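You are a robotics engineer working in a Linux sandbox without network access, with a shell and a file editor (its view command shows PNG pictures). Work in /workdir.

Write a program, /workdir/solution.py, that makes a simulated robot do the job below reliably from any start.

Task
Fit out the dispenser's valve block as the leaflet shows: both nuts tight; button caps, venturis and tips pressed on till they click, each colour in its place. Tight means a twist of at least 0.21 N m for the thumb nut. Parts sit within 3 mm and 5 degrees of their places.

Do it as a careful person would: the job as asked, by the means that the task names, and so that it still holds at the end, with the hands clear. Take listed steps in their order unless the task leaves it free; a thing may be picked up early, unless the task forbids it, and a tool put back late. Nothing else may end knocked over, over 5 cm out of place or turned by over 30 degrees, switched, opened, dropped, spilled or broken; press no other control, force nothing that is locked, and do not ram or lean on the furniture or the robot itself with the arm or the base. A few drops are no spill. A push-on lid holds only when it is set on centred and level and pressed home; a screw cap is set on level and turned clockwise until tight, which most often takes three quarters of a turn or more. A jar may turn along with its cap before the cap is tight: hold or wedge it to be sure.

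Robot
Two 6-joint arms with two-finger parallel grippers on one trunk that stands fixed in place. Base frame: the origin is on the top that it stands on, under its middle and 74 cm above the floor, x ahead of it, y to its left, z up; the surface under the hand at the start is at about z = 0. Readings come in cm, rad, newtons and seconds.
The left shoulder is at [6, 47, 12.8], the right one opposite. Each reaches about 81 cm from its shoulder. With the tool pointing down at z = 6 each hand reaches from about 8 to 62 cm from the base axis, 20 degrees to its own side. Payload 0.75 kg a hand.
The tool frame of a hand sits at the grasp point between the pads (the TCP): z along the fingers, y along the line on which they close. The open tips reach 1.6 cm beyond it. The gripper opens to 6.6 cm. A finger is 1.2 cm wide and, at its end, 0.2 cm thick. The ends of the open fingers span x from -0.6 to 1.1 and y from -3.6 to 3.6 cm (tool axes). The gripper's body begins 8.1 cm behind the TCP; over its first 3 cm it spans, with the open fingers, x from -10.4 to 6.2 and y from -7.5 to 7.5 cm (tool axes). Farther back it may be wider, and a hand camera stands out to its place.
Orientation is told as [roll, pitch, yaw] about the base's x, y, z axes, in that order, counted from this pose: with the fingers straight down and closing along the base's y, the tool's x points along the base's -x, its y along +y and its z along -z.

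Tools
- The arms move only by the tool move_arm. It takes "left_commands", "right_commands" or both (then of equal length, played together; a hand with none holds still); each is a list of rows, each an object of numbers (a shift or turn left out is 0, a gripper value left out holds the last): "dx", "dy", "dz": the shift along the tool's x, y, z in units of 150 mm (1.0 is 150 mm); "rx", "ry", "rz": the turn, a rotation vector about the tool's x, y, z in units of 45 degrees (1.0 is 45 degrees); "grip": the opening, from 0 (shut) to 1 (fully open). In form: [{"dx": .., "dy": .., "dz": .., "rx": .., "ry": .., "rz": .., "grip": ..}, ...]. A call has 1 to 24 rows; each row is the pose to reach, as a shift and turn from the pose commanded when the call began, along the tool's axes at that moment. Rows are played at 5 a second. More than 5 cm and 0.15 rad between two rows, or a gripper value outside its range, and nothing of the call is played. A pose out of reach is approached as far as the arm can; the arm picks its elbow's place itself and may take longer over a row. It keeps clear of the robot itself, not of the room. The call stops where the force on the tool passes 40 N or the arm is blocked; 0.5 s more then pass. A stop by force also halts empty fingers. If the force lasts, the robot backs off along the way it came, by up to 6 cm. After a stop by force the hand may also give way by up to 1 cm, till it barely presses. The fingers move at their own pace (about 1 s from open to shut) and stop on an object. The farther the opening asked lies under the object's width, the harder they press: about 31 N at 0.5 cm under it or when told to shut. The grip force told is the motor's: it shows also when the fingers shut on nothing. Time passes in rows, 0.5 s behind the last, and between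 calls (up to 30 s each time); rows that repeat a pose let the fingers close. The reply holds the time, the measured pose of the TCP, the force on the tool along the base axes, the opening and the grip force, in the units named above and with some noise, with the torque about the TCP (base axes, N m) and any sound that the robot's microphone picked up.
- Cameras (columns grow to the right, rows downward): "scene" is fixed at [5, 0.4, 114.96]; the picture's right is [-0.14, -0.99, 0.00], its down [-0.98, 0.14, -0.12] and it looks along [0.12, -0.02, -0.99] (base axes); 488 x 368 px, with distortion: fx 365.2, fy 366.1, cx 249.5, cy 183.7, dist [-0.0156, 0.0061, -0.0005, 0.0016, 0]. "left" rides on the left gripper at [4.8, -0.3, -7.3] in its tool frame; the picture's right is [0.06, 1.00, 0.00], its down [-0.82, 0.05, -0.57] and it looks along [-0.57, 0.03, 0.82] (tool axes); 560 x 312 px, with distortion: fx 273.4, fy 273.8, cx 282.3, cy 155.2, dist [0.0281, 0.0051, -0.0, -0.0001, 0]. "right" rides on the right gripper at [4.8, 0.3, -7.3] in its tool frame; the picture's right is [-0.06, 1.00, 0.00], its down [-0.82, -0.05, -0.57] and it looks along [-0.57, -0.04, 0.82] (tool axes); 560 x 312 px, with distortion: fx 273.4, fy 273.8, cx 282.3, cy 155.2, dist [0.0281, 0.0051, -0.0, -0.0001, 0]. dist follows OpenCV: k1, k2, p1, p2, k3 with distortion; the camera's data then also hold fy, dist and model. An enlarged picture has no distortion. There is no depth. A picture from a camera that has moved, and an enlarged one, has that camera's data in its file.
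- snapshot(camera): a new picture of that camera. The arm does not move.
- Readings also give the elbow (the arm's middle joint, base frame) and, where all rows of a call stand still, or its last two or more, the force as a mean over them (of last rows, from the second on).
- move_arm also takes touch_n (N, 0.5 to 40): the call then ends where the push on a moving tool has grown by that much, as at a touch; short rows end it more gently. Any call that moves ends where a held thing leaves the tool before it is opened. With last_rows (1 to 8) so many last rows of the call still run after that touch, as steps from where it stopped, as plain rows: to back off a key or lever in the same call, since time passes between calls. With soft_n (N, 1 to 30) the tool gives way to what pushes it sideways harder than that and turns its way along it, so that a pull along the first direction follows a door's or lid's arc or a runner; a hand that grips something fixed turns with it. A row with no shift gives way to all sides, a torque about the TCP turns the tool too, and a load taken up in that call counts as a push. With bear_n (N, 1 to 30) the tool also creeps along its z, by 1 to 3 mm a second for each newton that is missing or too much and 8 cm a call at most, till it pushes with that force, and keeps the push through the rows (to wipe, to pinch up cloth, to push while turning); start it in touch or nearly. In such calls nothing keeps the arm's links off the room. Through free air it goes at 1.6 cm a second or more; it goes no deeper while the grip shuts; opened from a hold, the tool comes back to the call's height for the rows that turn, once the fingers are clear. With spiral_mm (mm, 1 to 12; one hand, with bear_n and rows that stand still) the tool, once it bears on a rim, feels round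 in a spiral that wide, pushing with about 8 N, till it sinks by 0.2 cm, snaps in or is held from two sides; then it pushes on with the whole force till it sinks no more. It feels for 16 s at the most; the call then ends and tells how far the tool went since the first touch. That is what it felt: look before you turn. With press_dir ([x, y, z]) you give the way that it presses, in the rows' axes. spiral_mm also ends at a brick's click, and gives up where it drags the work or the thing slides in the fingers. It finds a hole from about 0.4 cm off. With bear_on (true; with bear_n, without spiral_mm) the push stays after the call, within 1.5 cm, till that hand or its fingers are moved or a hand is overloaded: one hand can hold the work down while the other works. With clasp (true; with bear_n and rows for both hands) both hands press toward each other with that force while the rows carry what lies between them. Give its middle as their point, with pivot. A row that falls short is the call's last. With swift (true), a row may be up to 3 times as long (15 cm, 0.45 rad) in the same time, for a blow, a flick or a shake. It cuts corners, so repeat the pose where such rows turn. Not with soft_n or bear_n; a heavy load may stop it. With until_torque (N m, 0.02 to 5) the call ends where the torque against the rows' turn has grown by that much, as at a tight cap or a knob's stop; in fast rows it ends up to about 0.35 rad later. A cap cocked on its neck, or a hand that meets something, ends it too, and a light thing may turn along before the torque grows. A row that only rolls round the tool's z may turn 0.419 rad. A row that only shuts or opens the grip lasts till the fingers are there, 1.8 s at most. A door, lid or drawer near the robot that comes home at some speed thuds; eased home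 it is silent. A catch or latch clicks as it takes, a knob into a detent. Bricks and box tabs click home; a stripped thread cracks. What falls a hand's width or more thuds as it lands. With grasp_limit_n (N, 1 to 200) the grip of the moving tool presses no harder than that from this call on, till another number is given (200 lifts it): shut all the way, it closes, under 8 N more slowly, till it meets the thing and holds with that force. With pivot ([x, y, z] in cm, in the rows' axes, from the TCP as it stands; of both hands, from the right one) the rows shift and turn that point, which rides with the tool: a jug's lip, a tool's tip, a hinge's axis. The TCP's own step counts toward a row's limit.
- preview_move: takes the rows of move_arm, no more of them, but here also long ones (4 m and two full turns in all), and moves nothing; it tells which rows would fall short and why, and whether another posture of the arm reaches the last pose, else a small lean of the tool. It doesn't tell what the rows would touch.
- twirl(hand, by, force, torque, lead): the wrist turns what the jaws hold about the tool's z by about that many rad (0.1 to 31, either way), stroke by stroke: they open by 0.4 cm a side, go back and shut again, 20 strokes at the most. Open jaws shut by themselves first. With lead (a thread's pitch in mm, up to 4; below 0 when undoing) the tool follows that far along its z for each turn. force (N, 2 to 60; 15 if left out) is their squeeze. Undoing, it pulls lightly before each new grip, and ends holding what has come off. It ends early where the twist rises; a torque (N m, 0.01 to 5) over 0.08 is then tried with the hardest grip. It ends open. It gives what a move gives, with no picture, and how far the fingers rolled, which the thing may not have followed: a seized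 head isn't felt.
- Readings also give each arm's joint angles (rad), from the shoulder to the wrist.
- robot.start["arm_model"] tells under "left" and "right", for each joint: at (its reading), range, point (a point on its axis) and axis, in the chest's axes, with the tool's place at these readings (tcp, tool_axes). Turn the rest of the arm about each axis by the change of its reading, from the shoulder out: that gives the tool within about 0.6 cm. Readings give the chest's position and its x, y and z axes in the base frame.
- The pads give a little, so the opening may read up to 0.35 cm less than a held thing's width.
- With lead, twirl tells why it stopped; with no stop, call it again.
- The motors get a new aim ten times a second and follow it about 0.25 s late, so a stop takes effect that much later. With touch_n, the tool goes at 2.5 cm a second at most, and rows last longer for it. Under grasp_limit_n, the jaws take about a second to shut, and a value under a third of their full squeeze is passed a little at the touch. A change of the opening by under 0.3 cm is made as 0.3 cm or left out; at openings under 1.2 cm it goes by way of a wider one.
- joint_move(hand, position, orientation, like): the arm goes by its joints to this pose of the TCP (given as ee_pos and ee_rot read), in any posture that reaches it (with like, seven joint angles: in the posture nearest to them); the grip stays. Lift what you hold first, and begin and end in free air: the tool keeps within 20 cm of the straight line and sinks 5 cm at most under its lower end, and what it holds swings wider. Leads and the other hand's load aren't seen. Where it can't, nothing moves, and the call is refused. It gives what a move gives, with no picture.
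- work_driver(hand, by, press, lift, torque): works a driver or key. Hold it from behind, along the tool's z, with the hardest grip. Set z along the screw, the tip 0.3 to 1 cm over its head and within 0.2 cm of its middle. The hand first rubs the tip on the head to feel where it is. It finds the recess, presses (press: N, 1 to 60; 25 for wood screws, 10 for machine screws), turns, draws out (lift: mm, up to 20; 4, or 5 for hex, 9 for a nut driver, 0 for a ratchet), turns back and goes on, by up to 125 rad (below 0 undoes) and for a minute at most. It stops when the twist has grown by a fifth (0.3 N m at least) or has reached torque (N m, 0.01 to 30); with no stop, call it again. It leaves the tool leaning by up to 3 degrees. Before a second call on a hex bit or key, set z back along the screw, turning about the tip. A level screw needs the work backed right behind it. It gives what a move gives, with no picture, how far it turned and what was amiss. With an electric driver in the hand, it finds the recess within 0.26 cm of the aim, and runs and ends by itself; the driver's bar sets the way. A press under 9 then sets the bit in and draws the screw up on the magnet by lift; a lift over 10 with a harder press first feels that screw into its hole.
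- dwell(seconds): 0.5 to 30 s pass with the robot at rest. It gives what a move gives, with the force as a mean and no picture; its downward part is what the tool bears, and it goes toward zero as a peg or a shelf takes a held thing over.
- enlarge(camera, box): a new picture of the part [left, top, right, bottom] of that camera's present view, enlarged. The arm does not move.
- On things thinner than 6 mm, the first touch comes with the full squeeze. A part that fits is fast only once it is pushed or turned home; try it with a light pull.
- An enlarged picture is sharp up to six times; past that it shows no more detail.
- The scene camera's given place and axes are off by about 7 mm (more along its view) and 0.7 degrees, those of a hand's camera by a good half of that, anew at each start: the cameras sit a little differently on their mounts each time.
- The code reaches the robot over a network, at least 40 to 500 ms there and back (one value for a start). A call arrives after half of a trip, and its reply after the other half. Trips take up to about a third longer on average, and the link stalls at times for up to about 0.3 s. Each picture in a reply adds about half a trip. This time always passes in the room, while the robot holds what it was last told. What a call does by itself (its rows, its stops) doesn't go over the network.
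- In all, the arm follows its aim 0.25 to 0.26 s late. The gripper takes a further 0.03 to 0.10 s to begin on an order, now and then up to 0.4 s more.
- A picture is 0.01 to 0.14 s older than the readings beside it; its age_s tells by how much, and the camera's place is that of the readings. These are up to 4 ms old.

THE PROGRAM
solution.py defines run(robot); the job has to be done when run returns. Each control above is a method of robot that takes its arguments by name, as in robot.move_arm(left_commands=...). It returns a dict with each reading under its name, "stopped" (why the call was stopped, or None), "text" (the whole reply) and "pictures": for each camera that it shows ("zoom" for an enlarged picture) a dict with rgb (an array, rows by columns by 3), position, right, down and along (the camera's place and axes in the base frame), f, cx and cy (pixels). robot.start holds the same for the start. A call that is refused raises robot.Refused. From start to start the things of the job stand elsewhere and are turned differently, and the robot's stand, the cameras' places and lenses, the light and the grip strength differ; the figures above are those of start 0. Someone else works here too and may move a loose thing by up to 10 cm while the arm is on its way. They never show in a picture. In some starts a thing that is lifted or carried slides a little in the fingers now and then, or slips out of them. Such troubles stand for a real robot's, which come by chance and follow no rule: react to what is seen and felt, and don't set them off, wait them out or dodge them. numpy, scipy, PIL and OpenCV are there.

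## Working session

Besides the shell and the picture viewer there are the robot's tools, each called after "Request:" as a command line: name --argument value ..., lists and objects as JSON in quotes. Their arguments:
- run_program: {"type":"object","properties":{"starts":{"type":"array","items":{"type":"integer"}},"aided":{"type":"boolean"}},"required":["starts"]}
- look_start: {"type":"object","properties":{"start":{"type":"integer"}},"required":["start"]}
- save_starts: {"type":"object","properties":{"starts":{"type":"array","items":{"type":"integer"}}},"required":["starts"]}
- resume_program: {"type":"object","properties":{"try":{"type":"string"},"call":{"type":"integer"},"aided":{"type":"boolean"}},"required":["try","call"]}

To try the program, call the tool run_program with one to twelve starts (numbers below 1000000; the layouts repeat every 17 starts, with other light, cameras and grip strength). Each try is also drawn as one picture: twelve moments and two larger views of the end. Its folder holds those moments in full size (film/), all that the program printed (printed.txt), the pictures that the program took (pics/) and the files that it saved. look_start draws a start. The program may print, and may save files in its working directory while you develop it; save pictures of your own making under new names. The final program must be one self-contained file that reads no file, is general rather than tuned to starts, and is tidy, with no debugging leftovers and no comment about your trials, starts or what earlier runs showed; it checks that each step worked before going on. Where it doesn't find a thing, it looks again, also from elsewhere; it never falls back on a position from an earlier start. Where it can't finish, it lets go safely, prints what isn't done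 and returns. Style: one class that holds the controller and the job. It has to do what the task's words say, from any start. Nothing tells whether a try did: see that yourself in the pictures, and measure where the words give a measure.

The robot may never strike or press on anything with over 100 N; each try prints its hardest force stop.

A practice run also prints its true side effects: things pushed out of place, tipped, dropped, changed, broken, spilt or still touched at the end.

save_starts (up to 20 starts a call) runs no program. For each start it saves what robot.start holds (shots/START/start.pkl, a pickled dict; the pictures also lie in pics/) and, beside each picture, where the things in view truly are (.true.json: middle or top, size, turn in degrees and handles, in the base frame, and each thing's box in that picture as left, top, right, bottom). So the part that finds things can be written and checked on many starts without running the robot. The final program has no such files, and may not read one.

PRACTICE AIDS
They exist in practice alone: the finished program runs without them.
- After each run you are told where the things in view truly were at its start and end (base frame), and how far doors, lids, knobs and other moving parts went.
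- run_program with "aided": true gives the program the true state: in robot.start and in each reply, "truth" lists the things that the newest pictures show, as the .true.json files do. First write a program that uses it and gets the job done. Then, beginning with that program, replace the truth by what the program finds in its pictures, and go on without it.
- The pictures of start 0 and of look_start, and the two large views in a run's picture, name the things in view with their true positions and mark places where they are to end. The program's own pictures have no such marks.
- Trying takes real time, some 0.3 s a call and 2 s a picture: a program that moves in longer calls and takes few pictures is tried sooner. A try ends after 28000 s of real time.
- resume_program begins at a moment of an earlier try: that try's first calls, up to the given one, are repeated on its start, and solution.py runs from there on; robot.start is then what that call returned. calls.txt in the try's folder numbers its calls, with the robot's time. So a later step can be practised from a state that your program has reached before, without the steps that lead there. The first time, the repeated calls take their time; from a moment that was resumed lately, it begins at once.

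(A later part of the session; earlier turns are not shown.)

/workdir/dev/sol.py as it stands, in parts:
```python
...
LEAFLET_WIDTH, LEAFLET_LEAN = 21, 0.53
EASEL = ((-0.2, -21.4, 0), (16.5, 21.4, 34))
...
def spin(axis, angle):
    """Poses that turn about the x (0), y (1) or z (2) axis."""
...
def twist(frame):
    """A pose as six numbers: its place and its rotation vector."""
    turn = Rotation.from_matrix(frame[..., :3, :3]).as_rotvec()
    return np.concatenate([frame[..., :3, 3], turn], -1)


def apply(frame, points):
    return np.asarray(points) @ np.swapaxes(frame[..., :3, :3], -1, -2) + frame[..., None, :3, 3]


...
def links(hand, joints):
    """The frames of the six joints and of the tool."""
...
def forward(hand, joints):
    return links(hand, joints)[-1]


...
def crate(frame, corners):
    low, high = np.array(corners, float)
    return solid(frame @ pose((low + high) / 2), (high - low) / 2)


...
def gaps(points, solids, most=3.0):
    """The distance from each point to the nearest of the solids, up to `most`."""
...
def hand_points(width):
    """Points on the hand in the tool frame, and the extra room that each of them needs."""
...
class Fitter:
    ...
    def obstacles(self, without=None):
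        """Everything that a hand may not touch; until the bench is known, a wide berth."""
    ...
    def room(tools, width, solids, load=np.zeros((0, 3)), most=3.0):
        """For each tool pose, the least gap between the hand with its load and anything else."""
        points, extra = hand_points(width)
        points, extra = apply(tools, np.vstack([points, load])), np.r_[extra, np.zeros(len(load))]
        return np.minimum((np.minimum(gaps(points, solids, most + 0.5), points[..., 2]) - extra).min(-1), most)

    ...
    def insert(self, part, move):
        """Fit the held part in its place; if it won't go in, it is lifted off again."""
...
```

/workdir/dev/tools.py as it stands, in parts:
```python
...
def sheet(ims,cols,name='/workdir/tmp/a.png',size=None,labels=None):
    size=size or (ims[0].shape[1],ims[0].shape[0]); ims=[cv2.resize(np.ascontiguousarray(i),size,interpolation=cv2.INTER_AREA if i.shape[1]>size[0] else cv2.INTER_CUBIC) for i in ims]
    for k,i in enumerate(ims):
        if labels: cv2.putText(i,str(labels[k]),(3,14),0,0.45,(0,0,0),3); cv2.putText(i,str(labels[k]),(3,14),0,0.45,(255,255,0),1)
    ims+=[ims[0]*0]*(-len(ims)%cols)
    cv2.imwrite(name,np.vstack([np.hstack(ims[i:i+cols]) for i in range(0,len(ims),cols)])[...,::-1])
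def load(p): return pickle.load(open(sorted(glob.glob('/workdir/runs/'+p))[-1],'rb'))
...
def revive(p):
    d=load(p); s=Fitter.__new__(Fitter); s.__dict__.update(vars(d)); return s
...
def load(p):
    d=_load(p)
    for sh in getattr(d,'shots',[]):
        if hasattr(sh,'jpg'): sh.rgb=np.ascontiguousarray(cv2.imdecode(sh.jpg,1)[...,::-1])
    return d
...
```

View /workdir/tmp/a.png

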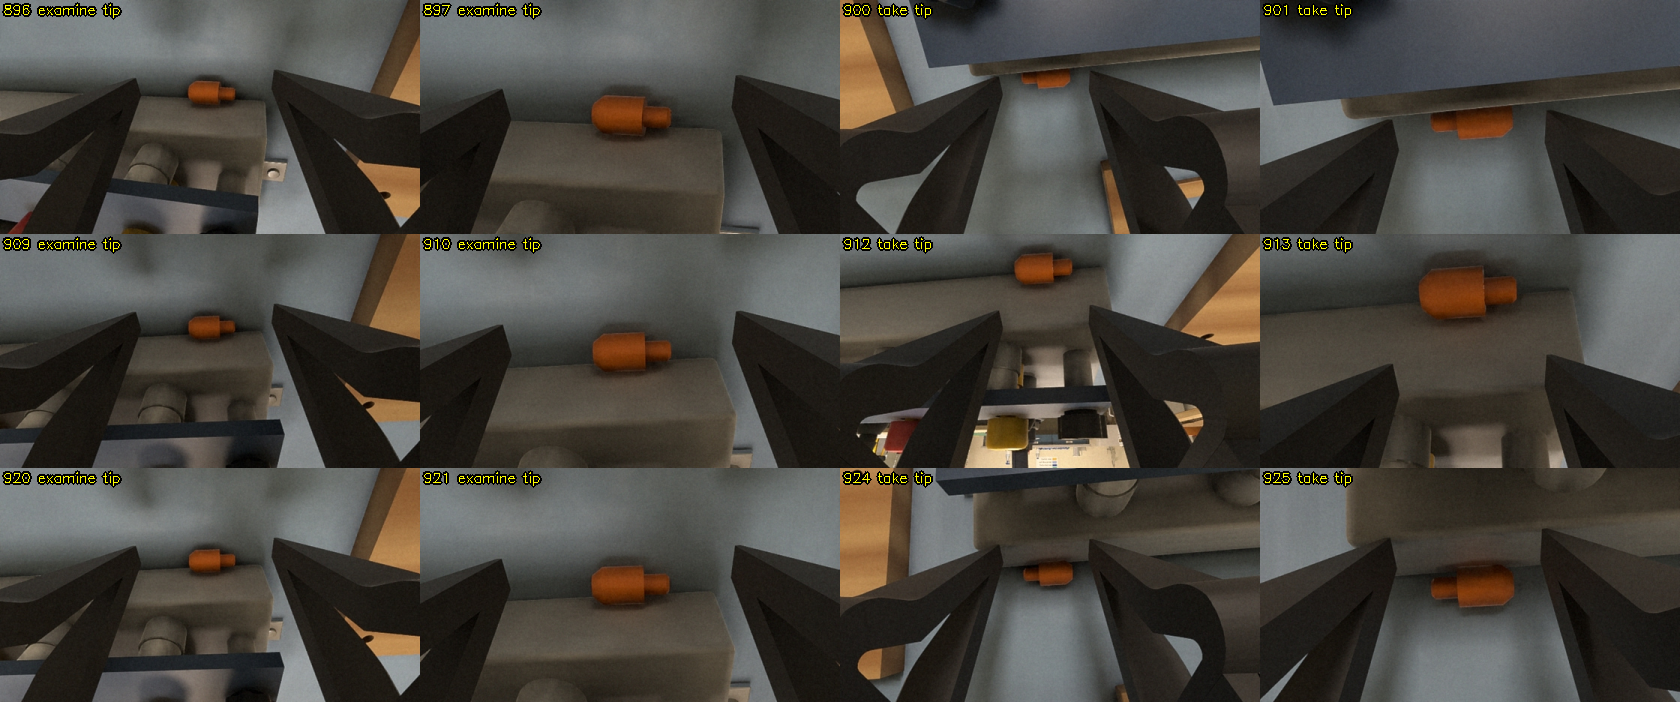

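View /workdir/runs/026_start8/film.png

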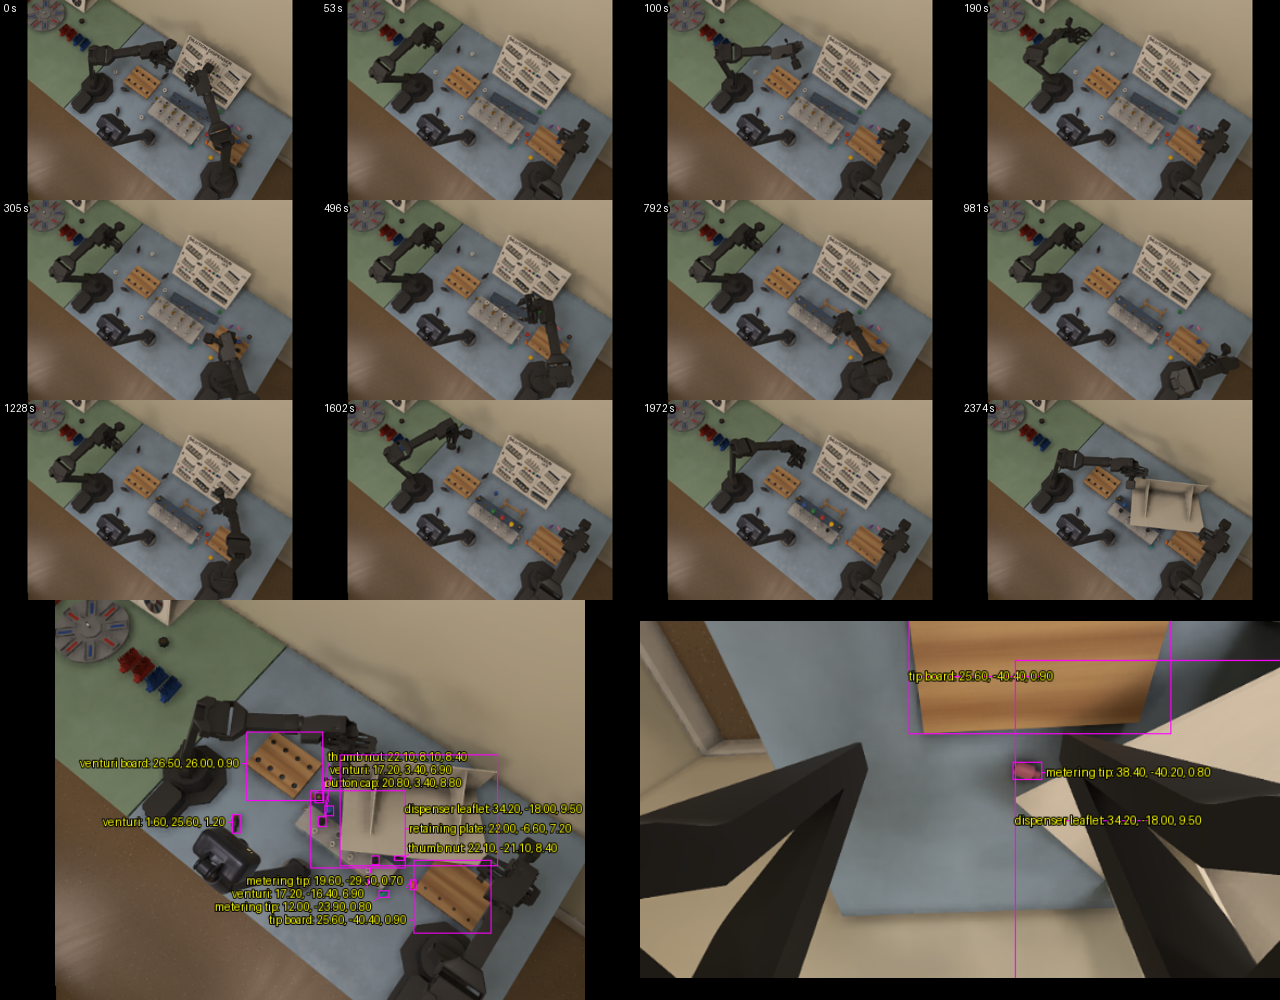

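```bash
cd /workdir && grep -n 'revise - \[\] + \[.*,.*,' runs/026_start8/log.txt | head -3 | cut -c1-1300;  awk -F'[][ ]' '$2>=1150 && $2<=1180' runs/026_start8/log.txt | grep -v 'block\|None stops' | cut -c1-700; python - <<'E'
import pickle
d=pickle.load(open('/workdir/shots/8/start.pkl','rb'))
for j in d['arm_model']['left']['joints'] if 'joints' in d['arm_model']['left'] else d['arm_model']['left'].items(): print(j)
E
```

```text
4:[182 318] revise - [] + ['cap/green[ 40.9 -25.1   0.9]^:0.92', 'tip/purple[ 37.6 -35.6   0.8]L165:0.89', 'tip/teal[ 12.7 -24.    0.8]L150:0.86', 'tip/pink[ 39.2 -39.8   0.8]L-120:0.86', 'venturi/black[44.2 43.4  1.1]L30:0.85', 'cap/red[ 24.2 -26.9   0.9]^:0.84', 'strainer/pale[21.4 44.   1.4]^:0.83', 'venturi/black[ 2.1 25.6  1.1]L-150:0.83', 'nut/black[ 38.5 -47.8   0.8]^:0.82', 'strainer/pale[31.  10.6  1.4]^:0.78', 'cap/yellow[ 14.  -36.1   0.9]^:0.78', 'tip/orange[ 20.4 -29.3   0.8]L-165:0.78', 'venturi/black[39.6 16.9  1.1]L-15:0.77', 'venturi/black[16.1 31.5  1.1]L-75:0.77', 'nut/black[ 21.  -51.9   0.8]^:0.77', 'strainer/pale[ 8.  10.8  1.4]^:0.77', 'cap/blue[ 31.6 -43.8   3.1]L-135:0.77', 'nut/black[ 21.  -51.3   2.6]^:0.63', 'nut/black[ 38.1 -46.8   2.6]^:0.53', 'venturi/black[26.9 -3.4  1.1]L120:0.47', 'strainer/pale[ 6.4 11.8  1.1]L-45:0.45']
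[1154 2182] revise - ['nut/black[ 21.5 -52.1   2.6]^:0.70', 'strainer/pale[ 17.7 -41.2   1.4]^:0.64'] + ['venturi/black[ 60.8 -67.8   1.1]L15:0.68', 'venturi/black[26.6 -4.8  1.1]L-75:0.52']
[1154 2182] surveyed 2 True 8
[1154 2182] PLAN venturi/black[ 2.1 25.6  1.2]L-145:0.83 NONE 0.3s
[1154 2182] EXAMINE venturi/black[ 60.8 -67.8   1.1]L15:0.68
[1160 2203] revise - [] + []
[1160 2203]  identify False venturi/black[ 61.5 -68.4   1.1]L15:0.68 [0. 0. 0.] [0.34, 0.36, 0.34, 0.39, 0.37, 0.4]
[1160 2203] EXAMINE venturi/black[ 61.5 -68.4   1.1]L15:0.68
[1163 2206] revise - [] + []
[1163 2206]  identify False venturi/black[ 62.2 -68.4   1.1]L15:0.68 [0. 0. 0.] [0.33, 0.34, 0.37, 0.35, 0.36, 0.36]
[1163 2206] EXAMINE venturi/black[26.6 -4.8  1.1]L-75:0.52
[1167 2216] revise - [] + ['venturi/black[33.5  1.8  1.1]L180:0.68']
[1167 2216]  identify False venturi/black[26.6 -4.8  1.1]L-75:0.52 [0. 0. 0.] [0.08, 0.08, 0.08, 0.07, 0.08, 0.08]
[1167 2216] EXAMINE venturi/black[33.5  1.8  1.1]L180:0.68
[1169 2225] TEXT move_arm stopped in row 18 (left hand): the force on the tool passed its limit at 40 N (the readings are from after the stop); the commanded pose is now the measured one stops so far: 1, the hardest at 40 N / stopped in row 18 (left hand): the force on the tool passed its limit at 40 N (the readings are from after the stop); the commanded pose is now the measured one
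[1171 2225] revise - ['venturi/black[33.5  1.8  1.1]L180:0.68'] + []
[1171 2225] EXAMINE venturi/black[26.6 -4.8  1.1]L-75:0.52
[1178 2238] revise - [] + ['strainer/pale[ 27.4 -16.    1.4]^:0.58']
[1178 2238]  identify False venturi/black[26.6 -4.8  1.1]L-75:0.52 [0. 0. 0.] [0.12, 0.12, 0.13, 0.12, 0.11, 0.14]
[1178 2238] SURVEY (24, 0.4) {}
('at', [0.89448, 0.25168, 0.0, 1.08106, -0.00035, 1.82387, 0.89029])
('range', [[-3.05433, 3.05433], [-1.81514, 1.22173], [0.0, 0.0], [0.03491, 3.10669], [-3.05433, 3.05433], [-1.8326, 2.19911], [-3.05433, 3.05433]])
('point', [[6.0, 47.0, -4.8], [6.0, 47.0, 0.0], [6.0, 47.0, 0.0], [14.29, 36.67, 27.57], [26.45, 21.52, 32.29], [32.54, 13.94, 34.65], [32.44, 14.06, 24.17]])
('axis', [[0.0, 0.0, -1.0], [0.7799, 0.6259, 0.0], [0.0, 0.0, 0.0], [0.7799, 0.6259, 0.0], [-0.6083, 0.7579, -0.2357], [0.7798, 0.626, 0.0004], [0.0091, -0.012, 0.9999]])
('slides', [False, False, False, False, False, False, False])
('tcp', [32.36, 14.18, 14.67])
('tool_axes', [[-1.0, 0.0032, 0.0084], [0.0033, 0.9999, 0.0119], [-0.0083, 0.012, -0.9999]])
```

```bash
cd /workdir && cat > tmp/v1.py <<'E'
import sys; sys.path.insert(0,'dev')
from tools import *
s=revive('026_start8/D.pkl')
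print('leaflet',twist(s.leaflet),'block',twist(s.block))
for e in s.log:
    if e['call'] in (1165,1168,1169):
        h=e['hand']; Q=e['commands']+s.offset[h]; T=forward(h,Q); print(e['call'],len(Q),'q0',e['q0'],'end',e['q'],e['reply'][h+'_contact_force'])
        if e['call']>1165:
          r=s.room(T,6.6,s.obstacles())
          for k in range(0,len(Q),3): L=links(h,Q[k]); print('  ',k,Q[k].round(2),T[k,:3,3].round(1),'wrist',L[4][:3,3].round(1),round(r[k],1))
S=[sh for sh in s.shots if sh.call in (417,418,422,423,427,428,441,442)]
S+=[sh for sh in s.shots if 640<sh.call<=705 and sh.f>400][:8]
sheet([sh.rgb for sh in S],4,size=(420,234),labels=[f'{sh.call} {sh.tag}' for sh in S])
E
python tmp/v1.py; awk -F'[][ ]' '$2>=630 && $2<=695' runs/026_start8/log.txt | grep -v 'block\|None stops' | cut -c1-190 | grep -A12 'EXAMINE cap/blue' | head -30
```

```text
leaflet [44.495 -6.433  0.063  0.001 -0.     0.004] block [21.446 -6.398  4.03   0.     0.     0.003]
1165 43 q0 [-0.495  0.459  1.541  0.566  0.623  2.244] end [0.801 0.916 0.796 0.668 2.049 0.617] [3.5, 4.8, 3.7]
1168 17 q0 [0.801 0.916 0.796 0.668 2.049 0.617] end [ 0.042 -0.488  2.065 -0.006  1.606  0.028] [2.0, 0.3, 1.6]
   0 [0.78 0.83 0.83 0.66 2.   0.62] [31.2 -6.3 12.3] wrist [45.8 -7.5 25.9] 3.0
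   3 [0.64 0.57 1.07 0.53 1.92 0.51] [ 35.1 -13.5  17. ] wrist [ 47.1 -16.4  32.7] 3.0
   6 [0.49 0.31 1.31 0.4  1.83 0.39] [ 36.6 -22.   20.6] wrist [ 45.4 -25.8  38.1] 3.0
   9 [0.34 0.03 1.57 0.26 1.74 0.27] [ 35.4 -31.1  22.8] wrist [ 40.8 -34.6  41.7] 3.0
   12 [ 0.18 -0.25  1.83  0.12  1.65  0.15] [ 31.7 -39.8  23.4] wrist [ 33.8 -41.9  43.1] 3.0
   15 [ 0.04 -0.5   2.07 -0.    1.56  0.04] [ 27.1 -46.1  22.3] wrist [ 26.7 -46.1  42.3] 3.0
1169 19 q0 [ 0.055 -0.485  2.067 -0.008  1.581  0.026] end [0.74  0.626 1.11  0.484 1.49  0.673] [2.2, -2.9, 2.9]
   0 [ 0.08 -0.45  2.02  0.02  1.55  0.08] [28.7 44.7 22.4] wrist [28.4 45.2 42.4] 3.0
   3 [ 0.26 -0.18  1.8   0.14  1.53  0.24] [34.6 36.6 21.9] wrist [35.6 39.3 41.7] 3.0
   6 [0.42 0.07 1.61 0.25 1.51 0.38] [37.9 27.4 19.7] wrist [40.7 31.6 39.1] 3.0
   9 [0.57 0.3  1.42 0.35 1.49 0.51] [38.6 18.  16.3] wrist [43.3 23.1 35. ] 3.0
   12 [0.71 0.52 1.25 0.44 1.47 0.63] [36.7  9.2 11.9] wrist [43.5 14.6 29.9] 3.0
   15 [0.83 0.69 1.11 0.52 1.46 0.73] [33.5  2.7  7.8] wrist [41.9  8.  25. ] 2.9
   18 [0.82 0.68 1.12 0.52 1.46 0.73] [33.5  2.8  8.4] wrist [41.9  8.3 25.7] 3.0
[635 1318] EXAMINE cap/blue[ 31.6 -43.8   3.1]L-135:0.77
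[639 1324] revise - [] + []
[639 1324]  identify True tip/pink[ 39.4 -39.9   0.8]L-114:0.86 [ 0.14 -0.13  0.01] [0.79, 0.79, 0.81, 0.41, 0.5, 0.49]
[639 1324]  identify True cap/blue[ 31.9 -43.6   3.1]L53:0.77 [-0.02  0.02 -0.03] [0.55, 0.56, 0.56, 0.54, 0.51, 0.5, 0.5]
[639 1324] PLAN cap/blue[ 31.9 -43.6   3.1]L53:0.77 right 1.7 53 38 open 3.9 [21.41  3.5   7.95] [0. 0. 1.] 0 0.0s
[644 1333]  nudge 0.10->0.03 in 1
[646 1335] take held [0.48] [0. 0. 0.] w 2.48 20.9 [0.3, -0.2, -0.8]
[650 1342]  in hand [0.45, 0.38, 0.49, 0.4, 0.49] [-0.17 -0.02 -0.09] [  0.15 -18.49   0.17] w 2.48
[650 1342] PLAN cap/blue[ 31.9 -43.6   3.1]L53:0.77 right 3.7 56 34 open 2.6 [33.38  4.62  1.3 ] [ 0.71 -0.71  0.  ] None 0.3s
[654 1350]  in hand [0.44, 0.31, 0.46, 0.39, 0.44] [0. 0. 0.] [ 0.  0. -0.] w 2.48
[658 1356]  let go [1.2, -0.9, 6.5] [33.37  4.75  1.93] [ 40.19 -40.41  -0.73]
[660 1356] put loose False [0.54] [-0.01  0.13  0.  ]
[660 1356] EXAMINE cap/blue[34.   4.1  1.3]L-45:0.77
[664 1366] revise - [] + []
[664 1366]  identify False cap/blue[33.8  4.6  1.3]L-45:0.77 [0. 0. 0.] [0.51, 0.51, 0.52, 0.5, 0.5, 0.52]
[664 1366] EXAMINE cap/blue[33.8  4.6  1.3]L-45:0.77
[667 1369] revise - [] + []
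[667 1369]  identify True cap/blue[33.9  4.7  1.3]L127:0.77 [ 0.09  0.06 -0.05] [0.54, 0.51, 0.56, 0.49, 0.47, 0.49, 0.6]
[667 1369] PLAN cap/blue[33.9  4.7  1.3]L127:0.77 left 3.2 0 0 open 3.9 [50.62 32.62  1.3 ] [-0.71 -0.71  0.  ] None 0.4s
[670 1374] take loose [0.36] [0. 0. 0.] w 3.91 0.0 [1.2, -2.3, 0.7]
[670 1374] EXAMINE cap/blue[33.9  4.7  1.3]L127:0.77
[674 1382] revise - [] + []
[674 1382]  identify True cap/blue[34.3  4.   1.2]L-54:0.77 [ 0.07 -0.15 -0.01] [0.51, 0.56, 0.55, 0.57, 0.58, 0.59]
[674 1382] PLAN cap/blue[34.3  4.   1.2]L-54:0.77 right 1.6 53 38 open 3.9 [21.41  3.5   7.95] [0. 0. 1.] 0 0.0s
[679 1393] take loose [0.42] [0. 0. 0.] w 3.89 0.1 [-2.6, -1.4, -0.7]
[679 1393] EXAMINE cap/blue[34.3  4.   1.2]L-54:0.77
[683 1403] revise - [] + []
[683 1403]  identify True cap/blue[34.   4.7  1.2]L119:0.77 [-0.01  0.17 -0.01] [0.54, 0.54, 0.55, 0.54, 0.48, 0.59]
[683 1403] PLAN cap/blue[34.   4.7  1.2]L119:0.77 right 3.3 7 8 open 3.9 [33.38  3.38  1.3 ] [0.71 0.71 0.  ] None 0.4s
[687 1413] take loose [0.43] [0. 0. 0.] w 3.89 0.0 [-3.5, -4.3, -0.3]
```

View /workdir/tmp/a.png

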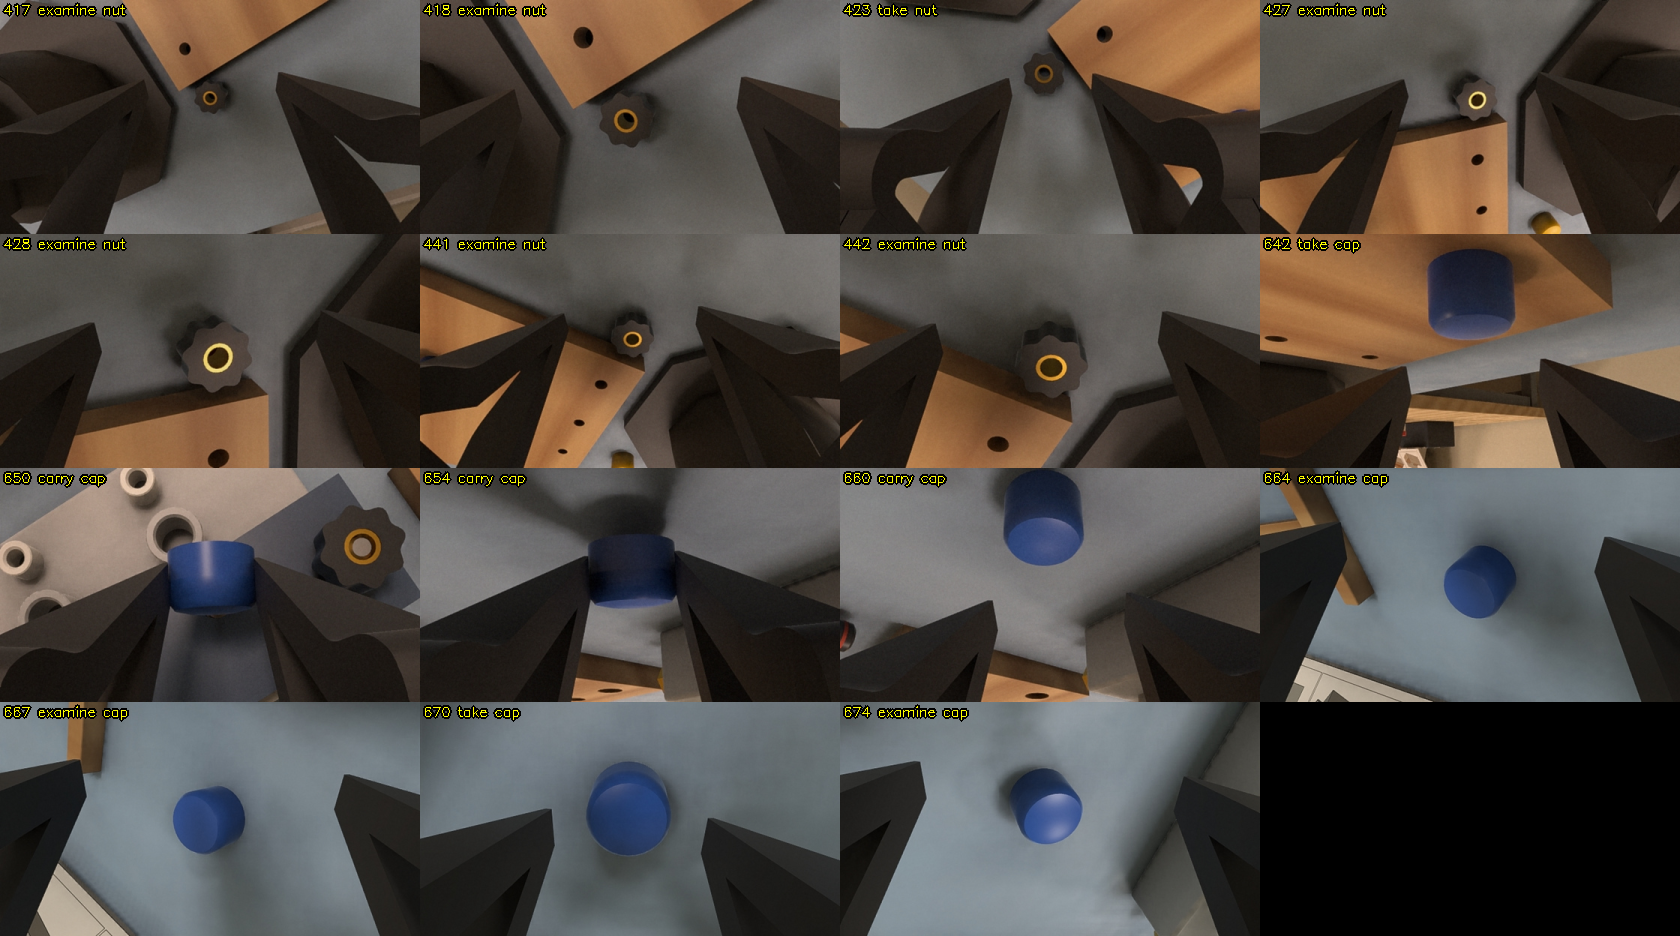

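```bash
cd /workdir && cat > tmp/v1.py <<'E'
import sys; sys.path.insert(0,'dev')
from tools import *
s=revive('026_start8/D.pkl')
E=[crate(s.leaflet@spin(1,LEAFLET_LEAN),EASEL)]
for e in s.log:
    if 'hand' in e and 'commands' in e:
        h=e['hand']; Q=np.vstack([e['q0'],e['commands']])+s.offset[h]; L=links(h,Q); T=L[-1]
        arm=np.linspace(L[2][:,:3,3],L[4][:,:3,3],8)
        g=gaps(arm,E,20.).min(0); r=gaps(apply(T,hand_points(6.6)[0]),E,20.).min(1)
        if g.min()<7 or r.min()<2.5: print(e['call'],h,e['tag'],'arm %.1f hand %.1f'%(g.min(),r.min()),T[r.argmin(),:3,3].round(1),T[0,:3,3].round(0),T[-1,:3,3].round(0),e['reply'][h+'_contact_force'])
S=[sh for sh in s.shots if sh.call in (1153,1159,1162,1166,1170,1177)]
sheet([sh.rgb for sh in S],3,labels=[f'{sh.call} {sh.tag}' for sh in S])
E
python tmp/v1.py
```

```text
283 right survey arm 20.0 hand 2.4 [ 51.7 -29.2  24.2] [ 32. -10.  24.] [ 53. -34.  25.] [1.4, -0.1, 0.1]
512 right carry nut arm 11.1 hand 2.0 [34.3  7.5  3. ] [ 21. -53.   4.] [35.  8.  4.] [1.0, 1.4, -1.6]
515 right carry nut arm 10.7 hand 1.7 [34.5  7.7  2.4] [34.  7.  2.] [35.  8.  3.] [-0.1, -0.2, 0.4]
516 right carry nut arm 10.6 hand 1.4 [34.4  7.3  1.5] [34.  7.  2.] [35.  8.  3.] [-0.6, 0.1, -1.0]
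518 right carry nut arm 10.6 hand 1.4 [34.4  7.4  1.6] [34.  7.  2.] [35.  8.  6.] [1.2, 1.6, -1.2]
555 right take cap arm 16.1 hand 1.6 [ 41.2 -24.7   4.8] [ 40. -25.   5.] [ 41. -25.   5.] [-0.8, 0.0, -0.2]
558 right take cap arm 15.3 hand 0.4 [ 41.2 -24.5   2.4] [ 41. -25.   5.] [ 41. -24.   3.] [-1.1, -0.1, -0.3]
560 right take cap arm 15.1 hand 0.4 [ 41.1 -24.6   2.2] [ 41. -25.   2.] [ 41. -24.   6.] [0.1, -1.2, -1.5]
561 right carry cap arm 16.3 hand 1.6 [ 40.9 -24.8   4.3] [ 41. -25.   4.] [21. -3. 13.] [-0.4, -0.1, -1.0]
840 left take cap arm 6.7 hand 2.1 [35.1  4.1  5.1] [38.  5.  6.] [35.  4.  6.] [4.3, -3.2, -1.2]
843 left examine cap arm 6.4 hand 1.9 [34.9  4.2  4.5] [35.  4.  5.] [38.  6.  7.] [0.3, -0.7, -0.1]
979 left take venturi arm 15.5 hand 1.9 [39.7 16.7  2.6] [39. 17.  5.] [40. 16.  3.] [2.1, -1.3, 0.2]
981 left take venturi arm 15.5 hand 2.0 [39.5 16.7  2.4] [39. 17.  2.] [40. 17.  6.] [2.0, -1.8, -0.9]
985 left carry venturi arm 14.9 hand 2.2 [42.1 21.8  2.4] [42. 22.  3.] [42. 22.  3.] [-0.9, 1.4, 4.9]
986 left carry venturi arm 15.0 hand 2.4 [41.9 22.   2.4] [42. 22.  2.] [42. 22.  3.] [2.0, -2.0, 3.6]
988 left carry venturi arm 15.1 hand 2.4 [42.  22.   2.4] [42. 22.  2.] [42. 22.  7.] [-1.1, 1.7, 0.2]
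1003 left carry venturi arm 17.1 hand 1.9 [42.1 21.5  3.8] [42. 22.  5.] [42. 21.  4.] [-0.9, 0.6, 3.0]
1004 left carry venturi arm 17.2 hand 2.1 [41.8 21.6  3.7] [42. 22.  4.] [42. 21.  5.] [-0.3, 0.8, -1.3]
1006 left carry venturi arm 17.2 hand 2.1 [41.9 21.6  3.7] [42. 22.  4.] [42. 22.  9.] [0.1, -0.3, -0.5]
1114 right survey arm 20.0 hand 2.3 [ 53.9 -27.3  27.3] [ 57. -38.  23.] [40. -9. 25.] [-0.6, -0.5, 0.1]
1165 right examine venturi arm 10.2 hand -0.8 [ 56.4 -28.5  25.5] [ 59. -69.   9.] [30. -5. 10.] [3.5, 4.8, 3.7]
```

View /workdir/tmp/a.png

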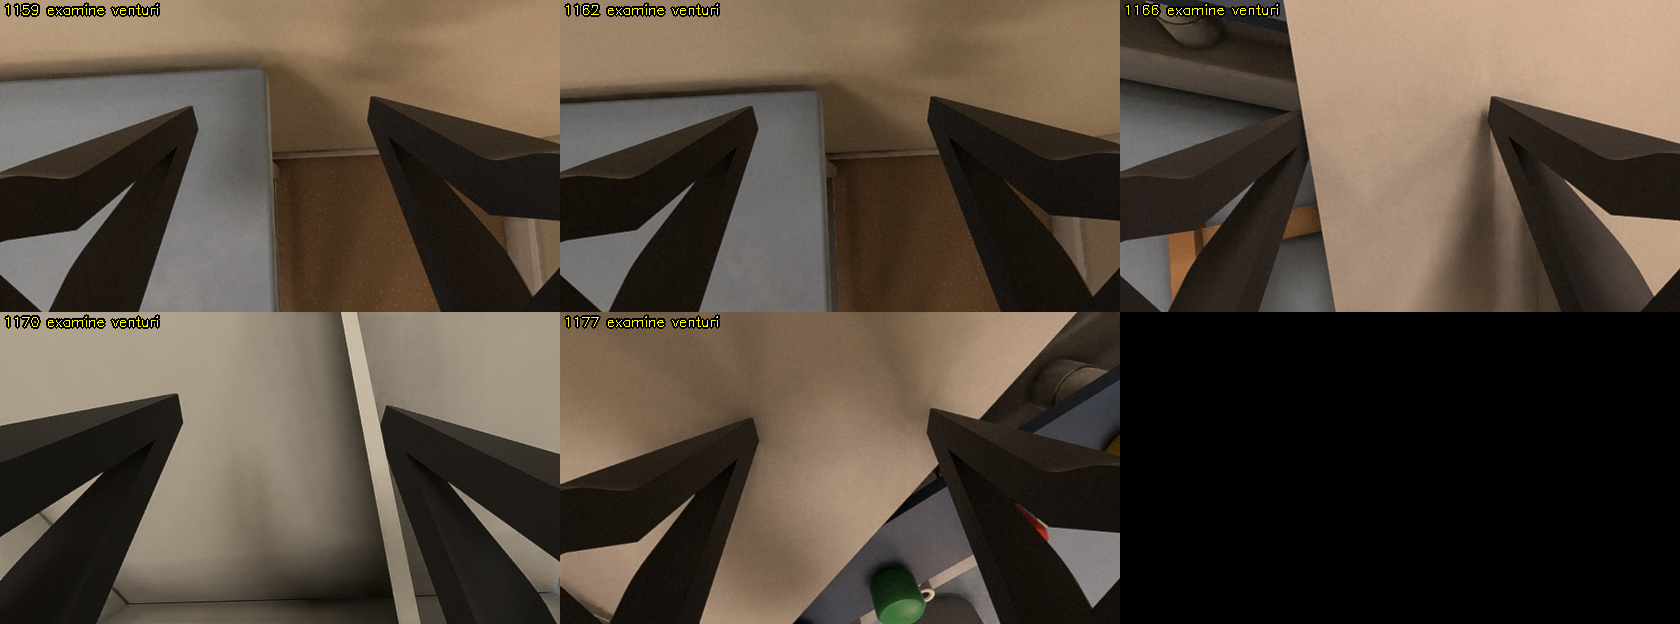

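```bash
cd /workdir && ls && wc -l dev/parts/*.py dev/*.py
```

```text
dev
pics
runs
shots
solution.py
start0
tmp
    86 dev/parts/00_head.py
   349 dev/parts/10_geom.py
   271 dev/parts/20_motion.py
   268 dev/parts/30_see.py
   204 dev/parts/40_find.py
   145 dev/parts/45_close.py
   106 dev/parts/50_plan.py
   171 dev/parts/60_hands.py
   100 dev/parts/70_job.py
     3 dev/parts/90_tail.py
    51 dev/base.py
    25 dev/brief.py
     2 dev/build.py
    92 dev/dbg.py
     8 dev/ed.py
  1703 dev/sol.py
  1688 dev/sol_v1.py
    82 dev/tools.py
   129 dev/vis0.py
  5483 total
```

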